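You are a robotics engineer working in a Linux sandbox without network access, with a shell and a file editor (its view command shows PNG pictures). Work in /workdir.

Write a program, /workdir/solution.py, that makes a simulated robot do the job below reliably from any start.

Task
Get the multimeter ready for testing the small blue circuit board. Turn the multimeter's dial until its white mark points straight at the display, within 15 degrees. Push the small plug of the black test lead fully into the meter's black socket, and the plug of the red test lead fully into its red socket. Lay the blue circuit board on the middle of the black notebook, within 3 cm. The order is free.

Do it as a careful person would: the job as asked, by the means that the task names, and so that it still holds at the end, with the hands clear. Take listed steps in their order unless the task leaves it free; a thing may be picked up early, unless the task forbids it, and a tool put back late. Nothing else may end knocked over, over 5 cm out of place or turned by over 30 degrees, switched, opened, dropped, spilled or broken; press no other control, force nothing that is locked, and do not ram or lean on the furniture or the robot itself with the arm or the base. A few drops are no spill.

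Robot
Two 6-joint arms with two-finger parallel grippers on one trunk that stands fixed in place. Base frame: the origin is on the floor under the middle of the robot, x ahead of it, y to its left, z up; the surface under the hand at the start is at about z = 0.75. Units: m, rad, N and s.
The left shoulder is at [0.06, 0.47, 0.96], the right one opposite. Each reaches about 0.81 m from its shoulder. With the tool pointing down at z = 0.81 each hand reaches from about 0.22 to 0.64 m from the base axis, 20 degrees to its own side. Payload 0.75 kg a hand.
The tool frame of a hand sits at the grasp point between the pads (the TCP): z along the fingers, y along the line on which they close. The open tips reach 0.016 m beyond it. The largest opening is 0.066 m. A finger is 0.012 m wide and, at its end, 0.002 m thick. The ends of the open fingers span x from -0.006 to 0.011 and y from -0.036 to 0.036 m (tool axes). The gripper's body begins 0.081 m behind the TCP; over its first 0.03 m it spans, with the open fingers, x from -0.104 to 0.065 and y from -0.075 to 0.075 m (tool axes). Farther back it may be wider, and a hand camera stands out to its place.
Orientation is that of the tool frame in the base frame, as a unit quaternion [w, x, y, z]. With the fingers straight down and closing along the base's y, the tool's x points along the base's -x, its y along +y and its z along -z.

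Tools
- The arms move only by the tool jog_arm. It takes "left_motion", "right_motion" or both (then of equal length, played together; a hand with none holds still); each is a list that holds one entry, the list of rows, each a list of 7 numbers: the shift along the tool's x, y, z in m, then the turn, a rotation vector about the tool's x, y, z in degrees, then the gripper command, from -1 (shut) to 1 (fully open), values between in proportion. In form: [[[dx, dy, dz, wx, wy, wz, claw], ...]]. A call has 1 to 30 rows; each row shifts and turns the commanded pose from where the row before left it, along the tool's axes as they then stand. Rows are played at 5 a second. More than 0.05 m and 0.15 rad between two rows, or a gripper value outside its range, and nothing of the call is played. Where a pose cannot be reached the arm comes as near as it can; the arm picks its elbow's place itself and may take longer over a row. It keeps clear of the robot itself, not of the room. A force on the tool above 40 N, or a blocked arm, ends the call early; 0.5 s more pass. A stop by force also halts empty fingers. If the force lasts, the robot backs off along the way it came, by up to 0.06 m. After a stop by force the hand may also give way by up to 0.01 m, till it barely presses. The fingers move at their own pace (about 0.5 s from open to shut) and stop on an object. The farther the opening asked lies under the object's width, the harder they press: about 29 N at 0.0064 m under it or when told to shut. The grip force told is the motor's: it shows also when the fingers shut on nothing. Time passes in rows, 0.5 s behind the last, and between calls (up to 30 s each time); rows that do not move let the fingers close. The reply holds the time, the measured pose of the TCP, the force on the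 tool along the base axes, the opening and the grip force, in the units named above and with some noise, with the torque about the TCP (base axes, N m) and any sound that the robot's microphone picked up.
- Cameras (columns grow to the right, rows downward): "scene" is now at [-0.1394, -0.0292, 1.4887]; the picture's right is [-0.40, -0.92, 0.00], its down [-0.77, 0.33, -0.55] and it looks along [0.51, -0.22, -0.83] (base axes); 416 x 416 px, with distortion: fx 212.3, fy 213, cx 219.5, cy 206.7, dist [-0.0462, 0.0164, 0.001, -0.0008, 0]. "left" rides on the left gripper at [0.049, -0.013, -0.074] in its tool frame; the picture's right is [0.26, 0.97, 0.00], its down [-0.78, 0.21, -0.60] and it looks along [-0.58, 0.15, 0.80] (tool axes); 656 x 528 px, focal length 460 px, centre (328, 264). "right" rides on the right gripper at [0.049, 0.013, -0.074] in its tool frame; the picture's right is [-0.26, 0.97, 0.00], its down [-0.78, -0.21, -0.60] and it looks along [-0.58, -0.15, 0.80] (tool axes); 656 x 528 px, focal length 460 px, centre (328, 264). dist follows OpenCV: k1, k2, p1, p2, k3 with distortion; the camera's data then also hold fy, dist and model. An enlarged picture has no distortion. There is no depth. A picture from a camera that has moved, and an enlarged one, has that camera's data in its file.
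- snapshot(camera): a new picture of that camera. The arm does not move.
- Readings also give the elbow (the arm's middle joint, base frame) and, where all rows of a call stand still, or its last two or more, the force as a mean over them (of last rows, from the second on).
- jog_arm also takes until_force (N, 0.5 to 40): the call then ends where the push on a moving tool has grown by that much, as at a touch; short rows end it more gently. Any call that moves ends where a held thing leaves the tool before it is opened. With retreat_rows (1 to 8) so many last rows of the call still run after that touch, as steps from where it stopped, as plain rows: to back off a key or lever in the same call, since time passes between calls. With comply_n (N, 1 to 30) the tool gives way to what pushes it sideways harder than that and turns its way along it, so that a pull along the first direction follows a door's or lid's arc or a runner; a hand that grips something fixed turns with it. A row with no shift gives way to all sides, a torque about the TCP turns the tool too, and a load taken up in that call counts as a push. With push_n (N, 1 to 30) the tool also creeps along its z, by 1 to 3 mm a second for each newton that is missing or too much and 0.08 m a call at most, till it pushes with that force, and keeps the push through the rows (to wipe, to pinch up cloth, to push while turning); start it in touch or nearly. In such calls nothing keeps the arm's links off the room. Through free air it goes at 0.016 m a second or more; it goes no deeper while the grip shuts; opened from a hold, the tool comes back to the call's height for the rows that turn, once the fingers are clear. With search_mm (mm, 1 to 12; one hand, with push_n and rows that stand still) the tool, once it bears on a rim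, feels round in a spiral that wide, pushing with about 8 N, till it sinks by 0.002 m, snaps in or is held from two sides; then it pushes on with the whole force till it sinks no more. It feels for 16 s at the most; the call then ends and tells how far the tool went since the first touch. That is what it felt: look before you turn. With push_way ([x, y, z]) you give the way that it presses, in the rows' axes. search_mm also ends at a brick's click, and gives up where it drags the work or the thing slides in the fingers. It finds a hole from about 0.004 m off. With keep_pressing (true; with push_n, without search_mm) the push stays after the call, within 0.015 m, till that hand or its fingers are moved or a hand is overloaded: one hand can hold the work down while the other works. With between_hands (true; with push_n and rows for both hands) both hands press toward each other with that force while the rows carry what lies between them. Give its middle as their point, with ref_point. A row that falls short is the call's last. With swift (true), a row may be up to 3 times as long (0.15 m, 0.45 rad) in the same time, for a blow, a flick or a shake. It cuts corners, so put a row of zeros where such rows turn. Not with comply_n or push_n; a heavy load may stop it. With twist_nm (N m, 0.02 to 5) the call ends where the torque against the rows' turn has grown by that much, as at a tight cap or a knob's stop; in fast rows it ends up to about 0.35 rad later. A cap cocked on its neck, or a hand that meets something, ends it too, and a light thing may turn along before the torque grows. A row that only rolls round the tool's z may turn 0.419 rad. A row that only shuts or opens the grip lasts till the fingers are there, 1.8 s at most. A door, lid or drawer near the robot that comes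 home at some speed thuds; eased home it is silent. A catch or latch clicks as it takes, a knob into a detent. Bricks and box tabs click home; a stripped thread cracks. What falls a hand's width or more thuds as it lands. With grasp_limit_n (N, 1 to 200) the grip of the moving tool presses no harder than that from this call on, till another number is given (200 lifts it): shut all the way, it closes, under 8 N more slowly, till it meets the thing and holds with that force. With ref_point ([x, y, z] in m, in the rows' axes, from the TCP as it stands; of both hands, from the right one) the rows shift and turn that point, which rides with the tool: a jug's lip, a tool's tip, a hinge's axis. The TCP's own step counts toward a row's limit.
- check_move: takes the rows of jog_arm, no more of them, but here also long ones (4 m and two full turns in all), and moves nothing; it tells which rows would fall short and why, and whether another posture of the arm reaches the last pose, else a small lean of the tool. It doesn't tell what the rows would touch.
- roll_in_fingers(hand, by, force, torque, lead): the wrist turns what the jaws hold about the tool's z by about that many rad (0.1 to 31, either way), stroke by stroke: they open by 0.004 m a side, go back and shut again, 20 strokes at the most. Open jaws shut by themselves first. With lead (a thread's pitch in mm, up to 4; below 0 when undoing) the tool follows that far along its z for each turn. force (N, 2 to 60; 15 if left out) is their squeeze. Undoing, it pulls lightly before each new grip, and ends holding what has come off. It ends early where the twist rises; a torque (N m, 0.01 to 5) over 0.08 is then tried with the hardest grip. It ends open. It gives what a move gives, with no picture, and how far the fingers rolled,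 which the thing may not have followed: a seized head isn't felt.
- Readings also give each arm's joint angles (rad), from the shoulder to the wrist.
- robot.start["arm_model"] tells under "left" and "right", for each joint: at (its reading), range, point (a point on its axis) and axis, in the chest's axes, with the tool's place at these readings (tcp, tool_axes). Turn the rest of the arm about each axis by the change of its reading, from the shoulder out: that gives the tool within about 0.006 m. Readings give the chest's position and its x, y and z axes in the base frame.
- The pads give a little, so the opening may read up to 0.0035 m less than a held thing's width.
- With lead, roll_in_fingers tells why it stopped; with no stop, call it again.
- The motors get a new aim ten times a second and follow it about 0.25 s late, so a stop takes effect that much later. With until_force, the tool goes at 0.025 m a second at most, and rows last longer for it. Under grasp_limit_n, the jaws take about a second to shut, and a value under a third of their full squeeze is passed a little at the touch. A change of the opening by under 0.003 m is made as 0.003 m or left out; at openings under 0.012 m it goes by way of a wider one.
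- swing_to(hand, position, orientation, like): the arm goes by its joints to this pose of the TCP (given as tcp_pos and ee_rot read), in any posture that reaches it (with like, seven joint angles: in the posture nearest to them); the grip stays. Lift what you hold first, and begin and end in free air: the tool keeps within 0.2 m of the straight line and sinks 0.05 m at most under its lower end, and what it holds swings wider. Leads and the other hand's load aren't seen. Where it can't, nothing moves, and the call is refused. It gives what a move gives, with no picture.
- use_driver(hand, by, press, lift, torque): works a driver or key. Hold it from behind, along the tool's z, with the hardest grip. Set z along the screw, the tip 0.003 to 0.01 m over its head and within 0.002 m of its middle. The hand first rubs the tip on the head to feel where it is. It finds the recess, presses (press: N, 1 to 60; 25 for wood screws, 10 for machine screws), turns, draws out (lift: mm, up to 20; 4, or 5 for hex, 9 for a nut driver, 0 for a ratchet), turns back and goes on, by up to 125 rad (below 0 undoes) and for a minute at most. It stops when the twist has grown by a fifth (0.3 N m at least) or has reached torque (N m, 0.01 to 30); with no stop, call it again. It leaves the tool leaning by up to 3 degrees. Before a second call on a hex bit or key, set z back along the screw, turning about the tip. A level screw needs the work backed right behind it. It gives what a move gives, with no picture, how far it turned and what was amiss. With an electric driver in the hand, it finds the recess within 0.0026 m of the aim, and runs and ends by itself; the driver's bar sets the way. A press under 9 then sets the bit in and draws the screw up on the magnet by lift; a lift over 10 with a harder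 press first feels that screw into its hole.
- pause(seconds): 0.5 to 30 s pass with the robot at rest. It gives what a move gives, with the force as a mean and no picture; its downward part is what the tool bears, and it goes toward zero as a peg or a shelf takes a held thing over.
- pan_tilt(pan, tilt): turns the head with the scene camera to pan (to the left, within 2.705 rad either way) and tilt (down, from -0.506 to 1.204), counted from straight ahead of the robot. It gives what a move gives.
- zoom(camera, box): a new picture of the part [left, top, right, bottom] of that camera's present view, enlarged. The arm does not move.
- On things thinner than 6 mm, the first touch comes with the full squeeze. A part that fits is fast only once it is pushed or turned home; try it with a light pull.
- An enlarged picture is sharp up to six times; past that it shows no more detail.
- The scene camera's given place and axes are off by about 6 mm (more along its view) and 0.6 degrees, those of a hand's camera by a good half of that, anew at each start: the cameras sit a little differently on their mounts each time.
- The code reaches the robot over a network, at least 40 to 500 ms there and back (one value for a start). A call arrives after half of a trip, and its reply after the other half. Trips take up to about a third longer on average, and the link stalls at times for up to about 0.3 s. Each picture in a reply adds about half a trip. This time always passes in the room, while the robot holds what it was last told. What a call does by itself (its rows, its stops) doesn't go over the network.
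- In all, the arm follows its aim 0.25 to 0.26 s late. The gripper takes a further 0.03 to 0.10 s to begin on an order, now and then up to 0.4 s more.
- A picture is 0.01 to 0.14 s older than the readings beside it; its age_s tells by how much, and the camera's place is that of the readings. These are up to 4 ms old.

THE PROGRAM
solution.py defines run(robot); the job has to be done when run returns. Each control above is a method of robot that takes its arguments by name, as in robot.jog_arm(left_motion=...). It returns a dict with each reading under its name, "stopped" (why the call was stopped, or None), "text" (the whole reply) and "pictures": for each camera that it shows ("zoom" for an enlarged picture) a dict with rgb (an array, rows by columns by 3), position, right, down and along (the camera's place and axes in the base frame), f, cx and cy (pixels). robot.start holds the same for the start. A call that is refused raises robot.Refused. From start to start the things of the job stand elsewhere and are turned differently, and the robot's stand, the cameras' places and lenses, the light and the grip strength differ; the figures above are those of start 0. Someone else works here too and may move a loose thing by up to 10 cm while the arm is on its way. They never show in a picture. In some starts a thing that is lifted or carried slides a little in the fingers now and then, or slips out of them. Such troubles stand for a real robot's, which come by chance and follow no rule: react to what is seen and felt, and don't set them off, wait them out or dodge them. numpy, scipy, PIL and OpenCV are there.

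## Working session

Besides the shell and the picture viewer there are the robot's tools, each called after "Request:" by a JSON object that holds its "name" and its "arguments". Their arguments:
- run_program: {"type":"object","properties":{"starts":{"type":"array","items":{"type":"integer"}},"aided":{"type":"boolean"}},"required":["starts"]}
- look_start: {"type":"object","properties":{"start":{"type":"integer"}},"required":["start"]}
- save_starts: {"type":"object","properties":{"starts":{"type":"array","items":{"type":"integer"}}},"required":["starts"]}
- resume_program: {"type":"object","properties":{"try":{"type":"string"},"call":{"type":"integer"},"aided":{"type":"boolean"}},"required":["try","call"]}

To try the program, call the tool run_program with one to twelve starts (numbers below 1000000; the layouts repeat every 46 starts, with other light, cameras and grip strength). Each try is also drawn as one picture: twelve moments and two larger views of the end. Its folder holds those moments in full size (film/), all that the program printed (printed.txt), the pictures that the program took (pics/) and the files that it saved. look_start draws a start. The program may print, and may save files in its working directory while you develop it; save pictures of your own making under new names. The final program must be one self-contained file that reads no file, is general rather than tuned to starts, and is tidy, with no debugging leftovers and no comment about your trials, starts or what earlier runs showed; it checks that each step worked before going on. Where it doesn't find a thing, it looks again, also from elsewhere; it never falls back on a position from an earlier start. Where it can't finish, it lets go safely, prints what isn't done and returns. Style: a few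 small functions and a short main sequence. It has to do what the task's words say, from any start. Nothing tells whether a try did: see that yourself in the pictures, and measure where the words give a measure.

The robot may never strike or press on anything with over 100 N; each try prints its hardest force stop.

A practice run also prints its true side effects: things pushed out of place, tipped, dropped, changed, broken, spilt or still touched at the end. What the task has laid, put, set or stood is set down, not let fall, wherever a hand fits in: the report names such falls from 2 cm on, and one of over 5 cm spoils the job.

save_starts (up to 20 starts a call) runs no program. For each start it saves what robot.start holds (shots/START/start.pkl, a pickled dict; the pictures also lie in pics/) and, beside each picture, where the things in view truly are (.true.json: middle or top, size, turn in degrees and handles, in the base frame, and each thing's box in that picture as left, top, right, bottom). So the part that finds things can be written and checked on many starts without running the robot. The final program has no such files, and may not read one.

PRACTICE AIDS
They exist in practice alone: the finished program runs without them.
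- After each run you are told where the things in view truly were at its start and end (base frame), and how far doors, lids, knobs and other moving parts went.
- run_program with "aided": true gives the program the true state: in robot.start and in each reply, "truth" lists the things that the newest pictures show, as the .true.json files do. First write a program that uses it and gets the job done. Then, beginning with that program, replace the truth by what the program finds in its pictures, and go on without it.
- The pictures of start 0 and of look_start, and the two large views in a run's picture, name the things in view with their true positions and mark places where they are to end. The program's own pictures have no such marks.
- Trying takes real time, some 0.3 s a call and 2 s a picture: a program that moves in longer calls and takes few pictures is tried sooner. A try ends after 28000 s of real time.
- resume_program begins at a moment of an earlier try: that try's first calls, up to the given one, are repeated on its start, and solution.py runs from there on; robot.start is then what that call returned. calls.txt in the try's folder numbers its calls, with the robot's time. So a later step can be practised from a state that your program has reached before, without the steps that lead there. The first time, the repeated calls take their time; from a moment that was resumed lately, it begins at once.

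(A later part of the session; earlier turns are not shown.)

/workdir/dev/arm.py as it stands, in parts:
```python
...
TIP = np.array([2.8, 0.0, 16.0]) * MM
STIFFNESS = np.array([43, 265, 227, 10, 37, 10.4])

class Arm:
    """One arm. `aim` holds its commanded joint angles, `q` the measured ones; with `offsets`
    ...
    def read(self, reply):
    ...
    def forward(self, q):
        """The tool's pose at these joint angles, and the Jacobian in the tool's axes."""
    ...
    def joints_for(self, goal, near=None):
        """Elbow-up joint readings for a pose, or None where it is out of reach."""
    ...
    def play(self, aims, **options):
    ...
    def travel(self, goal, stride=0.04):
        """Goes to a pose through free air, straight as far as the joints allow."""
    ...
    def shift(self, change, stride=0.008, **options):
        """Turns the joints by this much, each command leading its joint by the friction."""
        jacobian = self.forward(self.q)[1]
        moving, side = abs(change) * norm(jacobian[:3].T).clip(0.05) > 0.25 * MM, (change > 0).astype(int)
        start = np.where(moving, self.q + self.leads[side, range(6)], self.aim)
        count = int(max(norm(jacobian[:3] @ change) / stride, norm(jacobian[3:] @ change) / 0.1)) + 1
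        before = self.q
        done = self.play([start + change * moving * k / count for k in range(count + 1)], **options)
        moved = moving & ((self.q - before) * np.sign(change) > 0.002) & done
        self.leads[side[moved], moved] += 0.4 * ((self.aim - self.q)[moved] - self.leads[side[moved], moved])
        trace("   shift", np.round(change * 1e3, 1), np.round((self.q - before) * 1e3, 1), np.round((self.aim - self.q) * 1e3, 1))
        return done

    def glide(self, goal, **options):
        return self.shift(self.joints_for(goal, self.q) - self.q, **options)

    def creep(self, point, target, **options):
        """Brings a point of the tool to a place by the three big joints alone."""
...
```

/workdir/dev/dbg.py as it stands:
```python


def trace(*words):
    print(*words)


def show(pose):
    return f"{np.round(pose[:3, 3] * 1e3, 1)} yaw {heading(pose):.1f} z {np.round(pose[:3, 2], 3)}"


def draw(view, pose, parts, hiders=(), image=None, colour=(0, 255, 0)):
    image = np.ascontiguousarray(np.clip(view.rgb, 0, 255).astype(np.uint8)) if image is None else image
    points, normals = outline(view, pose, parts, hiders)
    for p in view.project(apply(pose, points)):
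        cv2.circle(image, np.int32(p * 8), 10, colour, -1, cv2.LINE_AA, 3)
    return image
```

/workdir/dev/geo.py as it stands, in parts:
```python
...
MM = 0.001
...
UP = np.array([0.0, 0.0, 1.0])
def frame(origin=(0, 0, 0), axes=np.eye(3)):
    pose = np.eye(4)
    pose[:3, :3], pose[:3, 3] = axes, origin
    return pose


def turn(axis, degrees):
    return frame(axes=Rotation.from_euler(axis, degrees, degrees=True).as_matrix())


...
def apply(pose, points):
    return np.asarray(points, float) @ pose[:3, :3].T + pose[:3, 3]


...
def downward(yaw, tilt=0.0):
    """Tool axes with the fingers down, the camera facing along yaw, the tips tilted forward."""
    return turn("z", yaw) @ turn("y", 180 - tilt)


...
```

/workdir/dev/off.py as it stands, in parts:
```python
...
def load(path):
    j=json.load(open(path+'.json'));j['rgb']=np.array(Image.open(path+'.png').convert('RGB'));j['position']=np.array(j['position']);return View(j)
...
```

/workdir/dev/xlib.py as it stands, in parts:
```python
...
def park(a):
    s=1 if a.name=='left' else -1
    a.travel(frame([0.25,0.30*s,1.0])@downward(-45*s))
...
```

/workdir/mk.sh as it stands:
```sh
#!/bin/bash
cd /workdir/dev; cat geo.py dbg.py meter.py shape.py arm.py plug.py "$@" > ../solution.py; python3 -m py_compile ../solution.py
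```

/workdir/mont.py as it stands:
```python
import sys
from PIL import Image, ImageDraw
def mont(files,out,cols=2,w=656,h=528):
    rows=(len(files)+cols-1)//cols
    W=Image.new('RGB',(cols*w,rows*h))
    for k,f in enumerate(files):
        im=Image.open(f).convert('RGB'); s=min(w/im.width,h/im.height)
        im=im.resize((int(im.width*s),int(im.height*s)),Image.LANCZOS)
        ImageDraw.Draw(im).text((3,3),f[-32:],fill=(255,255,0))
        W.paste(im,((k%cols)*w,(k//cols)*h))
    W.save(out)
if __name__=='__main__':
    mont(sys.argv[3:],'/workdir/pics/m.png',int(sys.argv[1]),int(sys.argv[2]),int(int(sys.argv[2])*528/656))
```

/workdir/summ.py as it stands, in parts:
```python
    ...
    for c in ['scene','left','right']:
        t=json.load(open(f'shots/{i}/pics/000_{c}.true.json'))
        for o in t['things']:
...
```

```bash
cd /workdir; f=$(ls -d runs/* | tail -1)/printed.txt; head -33 $f | cut -c1-160; grep glide $f
```

```text
   shift [  3.6  16.1 -19.1   3.9   4.2  -4.2] [  4.9  15.3 -12.8   3.9   1.3  -4.6] [  1.9  13.8 -11.3   1.    5.    0.4]
   shift [ -0.4  13.1 -16.3   0.    0.    0. ] [ 0.1  9.9 -7.9  3.1  0.5  0.5] [  1.8  16.5 -15.9  -2.    4.5  -0. ]
   shift [-1.4  3.5 -8.5  0.   0.   0. ] [ -3.5  11.2 -21.6  -0.   11.7  -1.5] [-1.2  6.9  2.2 -2.  -7.2  1.5]
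   shift [ 1.5 -3.1  3.4  0.   0.   0. ] [-0.1  1.   0.1  0.6 -5.2 -0.4] [  4.3 -34.1   6.3  -2.6  -2.    1.9]
creep [-2.1  1.1 -0.8] [ 1.1  0.1 -0.6] [ 1.8 -0.5 -1. ]
   shift [  2.8 -37.7  41.5   0.    0.    0. ] [  0.7 -36.3  41.4  -0.4  -1.5  -0. ] [  4.8 -31.5   3.1  -2.3  -0.5   1.9]
   shift [ 2.3 -2.1  1.3  0.   0.   0. ] [ 0.4 -1.5  0.2  0.6 -0.1  0.1] [  4.7 -31.2   4.   -2.9  -0.4   1.8]
   shift [ 1.7 -0.6  1.2  0.   0.   0. ] [ 0.1 -2.   2.   0.  -0.   0. ] [  4.4 -29.2   2.2  -2.9  -0.3   1.8]
creep [ 1.1  0.7 -0.8] [1.  0.4 0. ] [0.7 0.6 0.5]
   shift [ -3.6  16.5 -18.    0.    0.    0. ] [ -3.2  17.9 -16.9  -0.7   2.3   1.9] [-2.8 10.1 -6.7 -2.2 -2.7 -0.1]
   shift [-0.3 -0.5 -3.   0.   0.   0. ] [-3.3  1.  -5.7  2.4 -0.2 -3.3] [  0.5 -31.5  -3.4  -4.6  -2.5   3.2]
   shift [ 2.3 -1.5  3.1  0.   0.   0. ] [-0.3 -4.4  8.   1.6 -5.   0.2] [  5.3 -27.1  -1.9  -6.2   2.6   3. ]
creep [-0.8  0.6 -1.3] [1.6 0.3 0.1] [1.  0.9 0.3]
   shift [-1.7 13.5 -9.3  0.   0.   0. ] [-1.5  8.5 -3.9 -3.9  3.4  0.8] [ -2.8  15.9 -10.4  -2.3  -0.8   2.2]
   shift [ 0.7  6.2 -8.6  0.   0.   0. ] [  0.1  10.1 -15.2  -1.    6.4   3.8] [ 3.4  9.  -0.6 -1.3 -7.2 -1.6]
   shift [ 0.6 -1.4  1.1  0.   0.   0. ] [ 0.8  0.3  2.4 -0.5 -4.9 -0. ] [  2.5 -30.5  -0.2  -0.8  -2.4  -1.6]
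creep [-1.   1.6  0.8] [ 0.4  0.1 -0.4] [ 0.3 -0.2 -1.2]
   shift [  8.4  -5.8 -11.    0.    0.    0. ] [  8.1  -0.1 -15.7  -0.    2.3   0.1] [  3.1 -34.5   0.2  -0.7  -4.7  -1.7]
   shift [ 0.2 -4.7  2.8  0.   0.   0. ] [ 1.1 -1.2  0.4  0.  -0.2 -0.1] [  1.9 -32.4   2.9  -0.8  -4.5  -1.6]
   shift [-0.9 -3.7  2.5  0.   0.   0. ] [-1.3 -0.5 -0.5  0.2 -0.4 -3.6] [ -2.2 -32.1   3.6  -1.   -4.1   2. ]
creep [ 0.3 -0.1 -1.8] [-0.2 -0.6 -1.3] [ 0.6 -0.3 -0.8]
   shift [ -0.6 -20.9  38.4   0.    0.    0. ] [ -0.5 -17.7  31.6  -0.2  -0.3   2. ] [ -2.7 -32.1   7.4  -0.8  -3.8   0. ]
   shift [-0.  -3.4  7.1  0.   0.   0. ] [-0.3 -1.8  5.5  0.4 -0.8 -0.2] [ -2.4 -31.7   4.9  -1.2  -2.9   0.2]
   shift [ 0.2 -1.9  2.4  0.   0.   0. ] [-0.1 -1.1  1.2 -0.4 -0.7  0.3] [ -2.3 -30.9   5.1  -0.8  -2.2  -0.1]
creep [ 1.2 -1.3  0.4] [ 0.4 -0.3 -0.3] [ 0.5 -0.1 -0. ]
   shift [  3.4  16.5 -16.3   0.    0.    0. ] [  1.6  22.3 -19.5   1.7   1.8  -0.2] [ 4.6  5.6  0.6 -2.5 -4.   0.1]
   shift [ 1.1 -5.   1.9  0.   0.   0. ] [ 0.2  0.4 -0.8 -0.5  1.2  0.2] [  3.8 -35.5   6.6  -2.1  -5.3  -0.1]
   shift [ 1.  -4.9  1.6  0.   0.   0. ] [ 1.4 -1.9  0.3 -0.9 -2.7  0.1] [  2.5 -33.1   5.2  -1.2  -2.5  -0.2]
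creep [ 0.5  0.4 -2.3] [ 0.3  0.4 -2.3] [ 0.4 -0.4 -1.2]
   shift [ -0.5 -21.2  18.3   0.    0.    0. ] [ -0.2 -17.4  13.8   0.3  -0.3  -0.4] [ -2.9 -33.9   8.4  -1.5  -2.3   0.2]
   shift [-0.4 -3.8  4.8  0.   0.   0. ] [-1.1 -1.6  2.8 -0.   0.2  0.5] [ -1.8 -33.9   7.7  -1.4  -2.4  -0.3]
   shift [ 0.7 -2.1  1.8  0.   0.   0. ] [ 0.4 -3.6  5.3  0.6 -0.2 -0.1] [  3.2 -30.3   2.9  -2.   -2.2  -0.3]
creep [ 0.5 -0.9 -0.6] [ 0.5  0.  -0.6] [-0.5  0.7 -0.3]
glide [-2.3  1.5 -0.3] [-1.  -0.6  1.9] [-0.6 -1.   1.3]
glide [ 0.  -0.3  2. ] [ 0.3 -0.2  0.8] [ 0.1 -0.4  0.4]
glide [1.6 0.8 0.9] [-0.7 -0.  -0.5] [-0.8 -1.4 -0.5]
glide [-0.6 -0.7 -0.7] [-0.5 -0.1 -0.5] [ 0.1 -0.2  0.1]
glide [-0.3  0.1 -0.3] [-0.1  0.9 -1.9] [-1.  -0.  -1.8]
glide [-1.3 -0.3  0.4] [-0.1  0.7  0. ] [ 0.1  0.7 -0.2]
glide [-0.4  0.9 -1.7] [-0.1 -0.3 -0.5] [0.8 0.1 0.8]
glide [-0.6 -0.3 -0.2] [ 1.4 -2.2  4. ] [ 1.1 -0.8  2. ]
```

```bash
cd /workdir; cat > dev/e11.py <<'E'
def run(robot):
    arms=[Arm(robot,'left'),Arm(robot,'right')];a=arms[0]
    for b in arms: park(b)
    G=frame([0.42,0.02,0.85])@downward(-51,20)
    a.travel(G);a.glide(G);a.play([a.q+a.leads.mean(0)]*2);a.play([a.aim])
    q0=a.q.copy();C=a.forward(a.aim)[0]
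    out=np.array([np.cos(np.radians(-51)),np.sin(np.radians(-51)),0]);side=np.cross(UP,out)
    def go(tag,C):
        a.play([a.joints_for(C,a.aim)])
        trace(tag,np.round([a.force@out,a.force@side,a.force[2]],1),np.round((a.q-q0)*1e3).astype(int),np.round((a.aim-q0)*1e3,1))
    for k in range(4): go('rest',C)
    for k in range(12): C=frame(out*0.25*MM)@C;go('out',C)
    for k in range(12): C=frame(-out*0.25*MM)@C;go('in',C)
    for k in range(12): C=frame(UP*0.3*MM)@C;go('up',C)
    for k in range(16): C=C@turn('z',0.1);go('roll',C)
E
./mk.sh xlib.py e11.py
```

```text
(no output)
```

Request:
{"name": "run_program", "arguments": {"starts": [1], "aided": true}}

```text
start 1: the program ran to its end; ended at 54 s after 62 calls; force stops 0; side effects: none; picture: runs/014_start1/film.png
truly, at the start (base frame, m): range dial middle [0.417, 0.065, 0.78], turned to 45.0 degrees (shut 0.0, open 270.0); multimeter middle [0.417, 0.069, 0.763], turned 4.0 degrees; test lead plug middle [0.38, -0.029, 0.757], turned -94.0 degrees; salvaged circuit board middle [0.42, -0.127, 0.754], turned -109.0 degrees; notebook middle [0.583, -0.048, 0.756], turned -89.0 degrees; test probe middle [0.341, -0.21, 0.756], turned -90.0 degrees; spare circuit board middle [0.42, -0.19, 0.754], turned -90.0 degrees; test lead middle [0.35, 0.198, 0.752]; test probe middle [0.403, 0.24, 0.755], turned -89.0 degrees; ruler middle [0.476, -0.31, 0.751], turned -90.0 degrees; glass fuse middle [0.542, -0.253, 0.757], turned -98.0 degrees; small battery middle [0.529, 0.188, 0.759], turned -78.0 degrees; case screw middle [0.552, 0.107, 0.756], turned 50.0 degrees; small battery middle [0.511, 0.246, 0.759], turned -87.0 degrees; case screw middle [0.566, 0.097, 0.756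], turned -50.0 degrees; steel parts dish middle [0.35, -0.43, 0.771], turned -90.0 degrees
truly, at the end (base frame, m): range dial middle [0.417, 0.065, 0.78], turned to 45.0 degrees (shut 0.0, open 270.0); multimeter middle [0.417, 0.069, 0.763], turned 4.0 degrees; test lead plug middle [0.38, -0.029, 0.757], turned -94.0 degrees; salvaged circuit board middle [0.42, -0.127, 0.754], turned -109.0 degrees; notebook middle [0.583, -0.048, 0.756], turned -89.0 degrees; case screw middle [0.552, 0.107, 0.756], turned 50.0 degrees; case screw middle [0.566, 0.097, 0.756], turned -50.0 degrees; screw tray middle [0.575, 0.1, 0.756], turned -94.0 degrees; case screw middle [0.579, 0.106, 0.756], turned 5.0 degrees; case screw middle [0.594, 0.094, 0.756], turned -10.0 degrees; test lead middle [0.35, 0.198, 0.752]; small battery middle [0.529, 0.188, 0.759], turned -78.0 degrees; spare circuit board middle [0.42, -0.19, 0.754], turned -90.0 degrees; small battery middle [0.574, 0.189, 0.759], turned -98.0 degrees; test probe middle [0.403, 0.24, 0.755], turned -89.0 degrees; test probe middle [0.341, -0.21, 0.756], turned -90.0 degrees
truly, parts that move: range dial turns from 0 (shut) to 270 (open) degrees: 45 at the start, 45 to 45 on the way, 45 at the end
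10.1  0.4  0.7] [  1  -2 -12   0   2   2] [ 0.1 -7.4 -8.2  0.1  2.4 -2.7]
in [ 8.6 -0.   1.1] [  1  -2 -12   0   2   2] [ 0.1 -8.2 -6.6  0.1  1.7 -2.7]
in [10.2 -0.3  0. ] [  1  -1 -12   0   3   2] [ 0.1 -9.1 -5.1  0.1  1.  -2.7]
up [10.2  0.4  0.6] [  1  -2 -10   0   3   2] [ 0.1 -9.5 -5.4  0.1  1.7 -2.7]
up [11.3  0.5 -0.2] [ 1 -2 -8  0  3  2] [ 0.1 -9.9 -5.7  0.1  2.4 -2.7]
up [ 5.1  0.1 -1.5] [ 1 -2 -8  0  3  2] [  0.1 -10.4  -6.    0.1   3.2  -2.7]
up [ 3.8  0.7 -1.2] [ 1 -2 -8 -1  3  2] [  0.1 -10.8  -6.3   0.1   3.9  -2.8]
up [ 4.4  0.5 -0.5] [ 1 -2 -8 -1  3  2] [  0.1 -11.2  -6.6   0.1   4.6  -2.8]
up [-3.4 -0.4 -3.3] [ 1 -2 -8 -1  5  2] [  0.1 -11.6  -6.9   0.1   5.3  -2.8]
up [-3.5  0.6 -1.6] [ 1 -2 -8 -1  5  2] [  0.1 -12.1  -7.2   0.1   6.1  -2.8]
up [ 3.5 -0.3 -2.9] [ 1 -2 -8 -1  5  2] [  0.1 -12.5  -7.5   0.1   6.8  -2.8]
up [ 2.2 -0.5 -2.5] [ 1 -2 -8 -2  5  2] [  0.1 -12.9  -7.8   0.1   7.5  -2.8]
up [ 2.5  0.3 -1.9] [ 1 -2 -9 -2  6  2] [  0.1 -13.3  -8.1   0.1   8.3  -2.8]
up [ 4.1 -1.4 -3.4] [ 1 -2 -8 -2  7  2] [  0.1 -13.8  -8.4   0.2   9.   -2.8]
up [ 3.2  0.3 -3.4] [ 1 -3 -8 -2  8  2] [  0.1 -14.2  -8.7   0.2   9.7  -2.8]
roll [ 7.1  0.3 -1.7] [ 1 -3 -8 -2  8  2] [  0.1 -14.2  -8.7   0.2   9.7  -4.5]
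roll [ 6.3  0.  -2.6] [ 1 -3 -8 -2  9  2] [  0.1 -14.2  -8.7   0.1   9.7  -6.3]
roll [ 6.1 -0.1 -0.6] [ 1 -3 -8 -1  9  2] [  0.1 -14.2  -8.7   0.1   9.7  -8. ]
roll [15.8 -0.7 -0.2] [ 1 -3 -6  2  9 -9] [  0.1 -14.2  -8.7   0.1   9.7  -9.8]
roll [ 6.8 -0.5 -1.1] [ 0 -4 -5  2  9 -9] [  0.1 -14.2  -8.7   0.1   9.7 -11.5]
roll [ 7.  -0.6 -2.4] [ 0 -4 -5  2  8 -9] [  0.1 -14.2  -8.7   0.1   9.7 -13.3]
roll [ 2.4 -0.7 -2. ] [  1  -4  -5   3   9 -17] [  0.1 -14.2  -8.7   0.1   9.7 -15. ]
roll [ 2.8 -0.2 -2.1] [  1  -4  -5   3   9 -19] [  0.1 -14.2  -8.7   0.1   9.7 -16.7]
roll [ 1.4 -0.2 -2.4] [  1  -4  -6   3   9 -19] [  0.1 -14.2  -8.7   0.1   9.7 -18.5]
roll [ 6.8 -0.8 -0.8] [  1  -5  -5   4   9 -20] [  0.1 -14.2  -8.7   0.1   9.7 -20.2]
roll [ 0.2  0.1 -2.3] [  1  -4  -6  -2  13 -19] [  0.1 -14.2  -8.7   0.1   9.7 -22. ]
roll [ 2.3 -0.2 -2.1] [  1  -5  -6  -2  13 -19] [  0.1 -14.2  -8.7   0.1   9.7 -23.7]
roll [ 1.9 -0.1 -1.8] [  1  -5  -6  -2  13 -19] [  0.1 -14.2  -8.7   0.1   9.7 -25.5]
roll [ 1.8 -0.2 -2.3] [  1  -5  -6   0  13 -28] [  0.1 -14.2  -8.7   0.1   9.7 -27.2]
roll [ 3.4  0.4 -3. ] [  1  -5  -6   1  13 -30] [  0.1 -14.2  -8.7   0.1   9.7 -28.9]
roll [ 2.3  0.  -2. ] [  0  -5  -7   0  12 -30] [  0.1 -14.2  -8.7   0.1   9.7 -30.7]
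```

```bash
cd /workdir; f=$(ls -d runs/* | tail -1)/printed.txt; head -36 $f | cut -c1-160
```

```text
   shift [  3.7  17.8 -21.2  -2.8  -1.8  -1.5] [  3.5  18.  -17.8  -5.1  -7.3  -2.5] [ 3.5 12.8 -8.4  1.3 -0.5  1. ]
rest [13.7  0.4 -1.6] [0 0 0 0 0 0] [ 0.1 -9.1 -5.1  0.1  1.  -2.7]
rest [12.6 -0.2 -0.3] [ 0 -1  1  0  0  0] [ 0.1 -9.1 -5.1  0.1  1.  -2.7]
rest [11.5 -0.1  0.6] [ 0 -1  1  0  0  0] [ 0.1 -9.1 -5.1  0.1  1.  -2.7]
rest [10.9 -0.6 -0.8] [ 0 -1  2  0 -2  0] [ 0.1 -9.1 -5.1  0.1  1.  -2.7]
out [ 7.   0.  -0.8] [ 0 -1  2  0 -2  0] [ 0.1 -8.2 -6.6  0.1  1.7 -2.7]
out [-8.8  0.3 -2.4] [ 0 -1  1  0 -1  0] [ 0.1 -7.4 -8.2  0.1  2.4 -2.7]
out [-8.5  0.6 -1.6] [ 0 -1  1  0 -2  0] [ 0.1 -6.6 -9.7  0.1  3.1 -2.8]
out [-7.5  0.3 -2.1] [ 0 -1  1  0 -2  0] [  0.1  -5.7 -11.2   0.1   3.8  -2.8]
out [-6.6  0.4 -3.3] [ 0 -2  0  0 -2  0] [  0.1  -4.9 -12.8   0.1   4.5  -2.8]
out [-4.8  0.8 -3. ] [ 0 -2 -1  0 -1  0] [  0.1  -4.  -14.3   0.1   5.2  -2.8]
out [-12.1  -0.3  -2.1] [ 0 -1 -3  0  0  0] [  0.1  -3.2 -15.9   0.1   5.9  -2.8]
out [-10.6  -0.4  -2.9] [ 0 -2 -3  0  0  0] [  0.1  -2.4 -17.4   0.2   6.6  -2.8]
out [-14.   -0.6  -2.4] [ 0 -1 -8  0  0  0] [  0.1  -1.5 -19.    0.2   7.3  -2.8]
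out [-12.6  -0.3  -2.2] [ 0 -2 -8  0  0  0] [  0.1  -0.7 -20.5   0.2   8.   -2.8]
out [-11.2   0.   -1.1] [  0  -1 -10   0   2   0] [  0.1   0.2 -22.1   0.2   8.8  -2.8]
out [-15.6   0.8  -0.6] [  0  -2 -12   0   2   0] [  0.1   1.  -23.7   0.2   9.5  -2.8]
in [-13.4   0.7  -1.8] [  0  -2 -13   0   2   0] [  0.1   0.2 -22.1   0.2   8.8  -2.8]
in [-12.3   0.8  -2.3] [  0  -2 -13   0   2   0] [  0.1  -0.7 -20.5   0.2   8.   -2.8]
in [-7.6 -0.  -0.1] [  0  -2 -13   0   2   0] [  0.1  -1.5 -19.    0.2   7.3  -2.8]
in [-1.7  0.4 -0.1] [  0  -1 -15   0   3   0] [  0.1  -2.4 -17.4   0.2   6.6  -2.8]
in [6.8 1.2 1.4] [  0  -2 -13   0   2   2] [  0.1  -3.2 -15.9   0.1   5.9  -2.8]
in [6.5 0.7 2.2] [  0  -2 -13   0   2   2] [  0.1  -4.  -14.3   0.1   5.2  -2.8]
in [7.8 0.3 0.8] [  0  -2 -13   0   2   2] [  0.1  -4.9 -12.8   0.1   4.5  -2.8]
in [6.2 0.4 0.9] [  0  -2 -13   0   2   2] [  0.1  -5.7 -11.2   0.1   3.8  -2.8]
in [5.8 0.7 1.3] [  0  -1 -12   0   2   2] [ 0.1 -6.6 -9.7  0.1  3.1 -2.8]
in [10.1  0.4  0.7] [  1  -2 -12   0   2   2] [ 0.1 -7.4 -8.2  0.1  2.4 -2.7]
in [ 8.6 -0.   1.1] [  1  -2 -12   0   2   2] [ 0.1 -8.2 -6.6  0.1  1.7 -2.7]
in [10.2 -0.3  0. ] [  1  -1 -12   0   3   2] [ 0.1 -9.1 -5.1  0.1  1.  -2.7]
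up [10.2  0.4  0.6] [  1  -2 -10   0   3   2] [ 0.1 -9.5 -5.4  0.1  1.7 -2.7]
up [11.3  0.5 -0.2] [ 1 -2 -8  0  3  2] [ 0.1 -9.9 -5.7  0.1  2.4 -2.7]
up [ 5.1  0.1 -1.5] [ 1 -2 -8  0  3  2] [  0.1 -10.4  -6.    0.1   3.2  -2.7]
up [ 3.8  0.7 -1.2] [ 1 -2 -8 -1  3  2] [  0.1 -10.8  -6.3   0.1   3.9  -2.8]
up [ 4.4  0.5 -0.5] [ 1 -2 -8 -1  3  2] [  0.1 -11.2  -6.6   0.1   4.6  -2.8]
up [-3.4 -0.4 -3.3] [ 1 -2 -8 -1  5  2] [  0.1 -11.6  -6.9   0.1   5.3  -2.8]
up [-3.5  0.6 -1.6] [ 1 -2 -8 -1  5  2] [  0.1 -12.1  -7.2   0.1   6.1  -2.8]
```

```bash
cd /workdir; python3 - <<'E'
s=open('dev/arm.py').read()
s=s.replace("""        done = self.play([start + change * moving * k / count for k in range(count + 1)], **options)
""","""        aims = [start + change * moving * k / count for k in range(count + 1)]
        done = self.play(self.wiggle(aims), **options)
""")
s=s.replace("    def glide(","    def wiggle(self, aims):\n        return aims\n\n    def glide(")
open('dev/arm.py','w').write(s)
E
cat > dev/e10.py <<'E'
def run(robot):
    global trace
    arms=[Arm(robot,'left'),Arm(robot,'right')];a=arms[0]
    for b in arms: park(b)
    G=frame([0.42,0.02,0.85])@downward(-90,20)
    a.travel(G);a.glide(G)
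    trace=lambda *w:None
    e=np.eye(6)
    W={'j6':lambda A:A+[A[-1]+0.025*e[5],A[-1]],'j6x2':lambda A:A+[A[-1]+0.025*e[5],A[-1]]*2,
       'sh':lambda A:A+[A[-1]-np.sign(A[-1][1]-a.q[1]+0.008)*0.006*e[1],A[-1]]*2}
    for w in W:
      a.wiggle=W[w]
      for mode in ('creep','glide'):
        rng=np.random.default_rng(0);R=[]
        for k in range(8):
            g=frame(rng.uniform(-4,4,3)*MM)@G;E=[]
            for _ in range(3):
                if mode=='creep': a.creep(TIP,apply(g,TIP))
                else: a.glide(g)
                E.append(np.round((apply(a.pose,TIP)-apply(g,TIP))*1e3,1))
            R.append(E)
        R=np.array(R);print(w,mode,np.round(np.sqrt((R**2).mean(0)),2).tolist(),abs(R).max((0,2)),np.round(a.leads*1e3,1).tolist())
E
./mk.sh xlib.py e10.py
```

```text
(no output)
```

Request:
{"name": "run_program", "arguments": {"starts": [1], "aided": true}}

```text
start 1: the program ran to its end; ended at 251 s after 148 calls; force stops 0; side effects: none; picture: runs/015_start1/film.png
truly, at the start (base frame, m): range dial middle [0.417, 0.065, 0.78], turned to 45.0 degrees (shut 0.0, open 270.0); multimeter middle [0.417, 0.069, 0.763], turned 4.0 degrees; test lead plug middle [0.38, -0.029, 0.757], turned -94.0 degrees; salvaged circuit board middle [0.42, -0.127, 0.754], turned -109.0 degrees; notebook middle [0.583, -0.048, 0.756], turned -89.0 degrees; test probe middle [0.341, -0.21, 0.756], turned -90.0 degrees; spare circuit board middle [0.42, -0.19, 0.754], turned -90.0 degrees; test lead middle [0.35, 0.198, 0.752]; test probe middle [0.403, 0.24, 0.755], turned -89.0 degrees; ruler middle [0.476, -0.31, 0.751], turned -90.0 degrees; glass fuse middle [0.542, -0.253, 0.757], turned -98.0 degrees; small battery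 middle [0.529, 0.188, 0.759], turned -78.0 degrees; case screw middle [0.552, 0.107, 0.756], turned 50.0 degrees; small battery middle [0.511, 0.246, 0.759], turned -87.0 degrees; case screw middle [0.566, 0.097, 0.756], turned -50.0 degrees; steel parts dish middle [0.35, -0.43, 0.771], turned -90.0 degrees
truly, at the end (base frame, m): range dial middle [0.417, 0.065, 0.78], turned to 45.0 degrees (shut 0.0, open 270.0); multimeter middle [0.417, 0.069, 0.763], turned 4.0 degrees; test lead plug middle [0.38, -0.029, 0.757], turned -94.0 degrees; salvaged circuit board middle [0.42, -0.127, 0.754], turned -109.0 degrees; notebook middle [0.583, -0.048, 0.756], turned -89.0 degrees; case screw middle [0.552, 0.107, 0.756], turned 50.0 degrees; case screw middle [0.566, 0.097, 0.756], turned -50.0 degrees; screw tray middle [0.575, 0.1, 0.756], turned -94.0 degrees; case screw middle [0.579, 0.106, 0.756], turned 5.0 degrees; case screw middle [0.594, 0.094, 0.756], turned -10.0 degrees; test lead middle [0.35, 0.198, 0.752]; small battery middle [0.529, 0.188, 0.759], turned -78.0 degrees; spare circuit board middle [0.42, -0.19, 0.754], turned -90.0 degrees; small battery middle [0.574, 0.189, 0.759], turned -98.0 degrees; test probe middle [0.403, 0.24, 0.755], turned -89.0 degrees; test probe middle [0.341, -0.21, 0.756], turned -90.0 degrees
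truly, parts that move: range dial turns from 0 (shut) to 270 (open) degrees: 45 at the start, 45 to 45 on the way, 45 at the end
   shift [  4.3  18.9 -25.   -1.7   6.2  -0. ] [  2.7  16.  -14.9   0.6   1.6  -1.8] [  4.9  15.9 -15.1  -3.3   6.5   1.8]
j6 creep [[0.68, 1.05, 1.47], [0.67, 0.84, 1.45], [0.96, 0.7, 1.0]] [2.3 2.6 1.8] [[-2.2, -30.5, -0.6, -1.0, -6.0, -5.0], [1.7, 7.1, 2.3, 1.0, 2.0, 0.0]]
j6 glide [[0.49, 0.64, 0.62], [0.68, 0.48, 0.42], [0.54, 0.62, 0.59]] [1.5 1.  1.1] [[-1.9, -32.5, 1.4, -0.5, -6.4, -6.6], [2.3, 6.7, 5.9, -0.3, -4.2, -3.5]]
j6x2 creep [[0.68, 0.59, 0.76], [0.53, 0.46, 0.66], [0.29, 0.44, 0.54]] [1.6 1.3 1. ] [[-1.3, -33.6, 2.4, -0.5, -6.4, -6.6], [1.7, 6.7, 7.6, -0.3, -4.2, -3.5]]
j6x2 glide [[0.76, 0.49, 0.74], [0.56, 0.43, 0.51], [0.69, 0.46, 1.14]] [1.8 0.9 2.4] [[-1.0, -32.3, 1.1, 0.2, -3.6, -3.7], [1.5, 6.9, 6.1, -0.2, -3.9, -4.4]]
sh creep [[0.91, 0.47, 0.95], [0.83, 0.76, 0.79], [0.92, 0.57, 0.69]] [1.7 1.6 1.4] [[-0.2, -34.2, 4.7, 0.2, -3.6, -3.7], [2.0, 8.3, 7.3, -0.2, -3.9, -4.4]]
sh glide [[1.32, 0.7, 1.26], [0.76, 0.71, 0.93], [0.93, 0.59, 1.25]] [3.2 1.7 2.8] [[-3.4, -30.1, -4.9, -0.6, -1.9, -3.7], [0.7, 13.4, 2.8, -0.2, -2.4, -1.0]]
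```

```bash
cd /workdir; python3 - <<'E'
s=open('dev/arm.py').read()
s=s.replace("""        done = self.play(self.wiggle(aims), **options)
""","""        done = self.play(aims + [aims[-1] + WIGGLE, aims[-1]], **options)
""")
s=s.replace("    def wiggle(self, aims):\n        return aims\n\n","")
s=s.replace("STIFFNESS =","WIGGLE = np.array([0, 0, 0, 0, 0, 0.025])\nSTIFFNESS =")
open('dev/arm.py','w').write(s)
import json,glob
for i in range(20):
    seen={}
    for c in ['scene','left','right']:
        t=json.load(open(f'shots/{i}/pics/000_{c}.true.json'))
        for o in t['things']:
            if o['name'] in('test lead plug','multimeter','salvaged circuit board','notebook'): seen[(o['name'],tuple(o['centre']))]=o
    print(i,' | '.join(f"{n.split()[-1][:5]} {c[0]:.2f},{c[1]:.2f} y{o['yaw']:.0f}" for (n,c),o in sorted(seen.items())))
E
cat shots/1/pics/000_scene.true.json | head -c 1200
```

```text
0 multi 0.35,-0.05 y-95 | noteb 0.59,-0.14 y-90 | board 0.30,-0.17 y-109
1 multi 0.42,0.07 y4 | noteb 0.58,-0.05 y-89 | board 0.42,-0.13 y-109 | plug 0.38,-0.03 y-94
2 multi 0.37,-0.05 y-90 | noteb 0.60,-0.18 y-180 | board 0.35,-0.13 y168
3 multi 0.28,-0.02 y95 | noteb 0.56,-0.13 y-90 | board 0.39,-0.04 y-16 | plug 0.41,-0.12 y94
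4 multi 0.30,0.04 y-83 | noteb 0.61,-0.12 y10 | board 0.28,-0.16 y53 | plug 0.41,-0.20 y59 | plug 0.45,0.10 y-105
5 multi 0.42,-0.02 y-20 | noteb 0.63,-0.12 y-112 | board 0.43,-0.13 y111 | plug 0.28,0.18 y28 | plug 0.36,-0.16 y60
6 multi 0.31,0.13 y-29 | noteb 0.52,0.01 y-92 | board 0.36,-0.05 y32
7 multi 0.36,-0.01 y96 | noteb 0.56,-0.11 y84 | board 0.31,-0.09 y-103
8 multi 0.35,0.07 y82 | noteb 0.57,0.01 y92 | board 0.29,-0.02 y-119 | plug 0.38,-0.01 y13
9 multi 0.39,0.04 y168 | noteb 0.59,-0.10 y-78 | board 0.41,-0.08 y131
10 multi 0.43,-0.01 y91 | noteb 0.65,-0.08 y-91 | board 0.36,-0.16 y-37
11 multi 0.35,0.10 y76 | noteb 0.56,-0.06 y89 | board 0.35,-0.04 y-86
12 multi 0.44,-0.01 y-1 | noteb 0.64,-0.12 y94 | board 0.43,-0.12 y0 | plug 0.30,0.10 y104 | plug 0.39,-0.12 y53
13 multi 0.42,-0.00 y12 | noteb 0.63,-0.08 y14 | board 0.40,-0.13 y86 | plug 0.34,0.12 y-165
14 multi 0.35,0.10 y7 | noteb 0.58,-0.07 y-90 | board 0.25,-0.10 y-24
15 multi 0.39,0.09 y-172 | noteb 0.62,-0.07 y1 | board 0.40,-0.13 y135 | plug 0.39,-0.03 y-31
16 multi 0.46,0.07 y-21 | noteb 0.63,-0.08 y-1 | board 0.45,-0.08 y137 | plug 0.36,0.06 y179
17 multi 0.38,-0.04 y-12 | noteb 0.60,-0.11 y174 | board 0.39,-0.17 y-126
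18 multi 0.36,0.09 y33 | noteb 0.58,-0.07 y91 | board 0.38,-0.04 y-62
19 multi 0.36,0.08 y161 | noteb 0.59,-0.12 y-86 | board 0.36,-0.10 y160 | plug 0.38,0.19 y154
{"time_s": 0.0, "things": [{"name": "range dial", "centre": [0.417, 0.065, 0.78], "handles": [[0.417, 0.065, 0.783]], "moves": "turns", "axis": [0.0, 0.0, -1.0], "pivot": [0.417, 0.065, 0.776], "now": 45.0, "shut_open": [0.0, 270.0], "box": [189, 179, 196, 185]}, {"name": "multimeter", "centre": [0.417, 0.069, 0.763], "size": [0.068, 0.126, 0.026], "yaw": 4.0, "tilt": 0, "foot_top_z": [0.75, 0.776], "box": [179, 175, 206, 193]}, {"name": "test lead plug", "centre": [0.38, -0.029, 0.757], "size": [0.021, 0.009, 0.015], "yaw": -94.0, "tilt": 1, "foot_top_z": [0.75, 0.765]}, {"name": "salvaged circuit board", "centre": [0.42, -0.127, 0.754], "size": [0.042, 0.032, 0.008], "yaw": -109.0, "tilt": 0, "foot_top_z": [0.75, 0.758], "box": [226, 177, 234, 183]}, {"name": "notebook", "centre": [0.583, -0.048, 0.756], "size": [0.155, 0.21, 0.013], "yaw": -89.0, "tilt": 0, "foot_top_z": [0.75, 0.763], "box": [197, 144, 228, 175]}, {"name": "test probe", "centre": [0.341, -0.21, 0.756], "size": [0.112, 0.013, 0.013], "yaw": -90.0, "tilt": 13, "foot_top_z": [0.747, 0.765], "box": [238, 189, 259, 193]}, {"name": "spare circuit board", "centre": [0.42, -0.19, 0.754], "size": [0.042, 0.032, 0.008], 
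```

```bash
cd /workdir; python3 - <<'E'
import json,glob,collections
names=collections.defaultdict(list)
for i in range(20):
    seen={}
    for c in ['scene','left','right']:
        t=json.load(open(f'shots/{i}/pics/000_{c}.true.json'))
        for o in t['things']:
            if 'size' in o and 'centre' in o: seen[(o['name'],tuple(o['centre']))]=o
            elif 'top' in o: seen[(o['name'],tuple(o['top']))]=o
    for (n,c),o in seen.items(): names[n].append((i,c,o.get('size'),o.get('yaw'),o.get('foot_top_z')))
import numpy as np
for n,v in names.items():
    c=np.array([x[1] for x in v]);print(n,len(v),c.min(0),c.max(0),v[0][2],v[0][4])
for n in names:
    if 'tower' in n or 'comput' in n:
        print([(x[0],x[1][:2],x[3]) for x in names[n]])
E
python3 mont.py 5 280 $(for i in 0 2 4 5 6 8 11 14 16 19; do echo shots/$i/pics/000_scene.png; done)
```

```text
multimeter 20 [ 0.276 -0.05   0.763] [0.457 0.132 0.763] [0.068, 0.126, 0.026] [0.75, 0.776]
salvaged circuit board 20 [ 0.249 -0.175  0.754] [ 0.448 -0.024  0.754] [0.042, 0.032, 0.008] [0.75, 0.758]
notebook 20 [ 0.52  -0.176  0.756] [0.647 0.014 0.756] [0.155, 0.21, 0.013] [0.75, 0.763]
test probe 36 [ 0.291 -0.26   0.755] [0.403 0.29  0.756] [0.112, 0.013, 0.013] [0.746, 0.765]
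small battery 49 [0.461 0.088 0.759] [0.574 0.296 0.759] [0.044, 0.01, 0.01] [0.754, 0.764]
case screw 32 [ 0.502 -0.003  0.756] [0.566 0.158 0.756] [0.006, 0.006, 0.013] [0.752, 0.761]
power resistor 8 [ 0.486 -0.41   0.758] [ 0.63  -0.358  0.758] [0.068, 0.01, 0.009] [0.754, 0.763]
ruler 12 [ 0.426 -0.36   0.751] [ 0.526 -0.26   0.751] [0.312, 0.034, 0.003] [0.75, 0.753]
screw tray 3 [0.525 0.05  0.756] [0.525 0.1   0.756] [0.07, 0.09, 0.012] [0.75, 0.762]
test lead plug 13 [ 0.284 -0.195  0.757] [0.445 0.191 0.758] [0.021, 0.009, 0.015] [0.75, 0.765]
spare circuit board 18 [ 0.37  -0.29   0.754] [ 0.47  -0.14   0.754] [0.042, 0.032, 0.008] [0.75, 0.758]
glass fuse 15 [ 0.492 -0.352  0.757] [ 0.622 -0.203  0.757] [0.032, 0.006, 0.006] [0.754, 0.76]
steel parts dish 4 [ 0.35  -0.48   0.771] [ 0.4   -0.43   0.771] [0.15, 0.146, 0.042] [0.75, 0.792]
battery tray 5 [0.51  0.12  0.758] [0.56  0.27  0.758] [0.13, 0.15, 0.016] [0.75, 0.766]
blown fuse 8 [ 0.532 -0.304  0.757] [ 0.632 -0.204  0.757] [0.032, 0.006, 0.006] [0.754, 0.76]
parts tray 6 [ 0.535 -0.37   0.758] [ 0.635 -0.32   0.758] [0.2, 0.15, 0.016] [0.75, 0.766]
```

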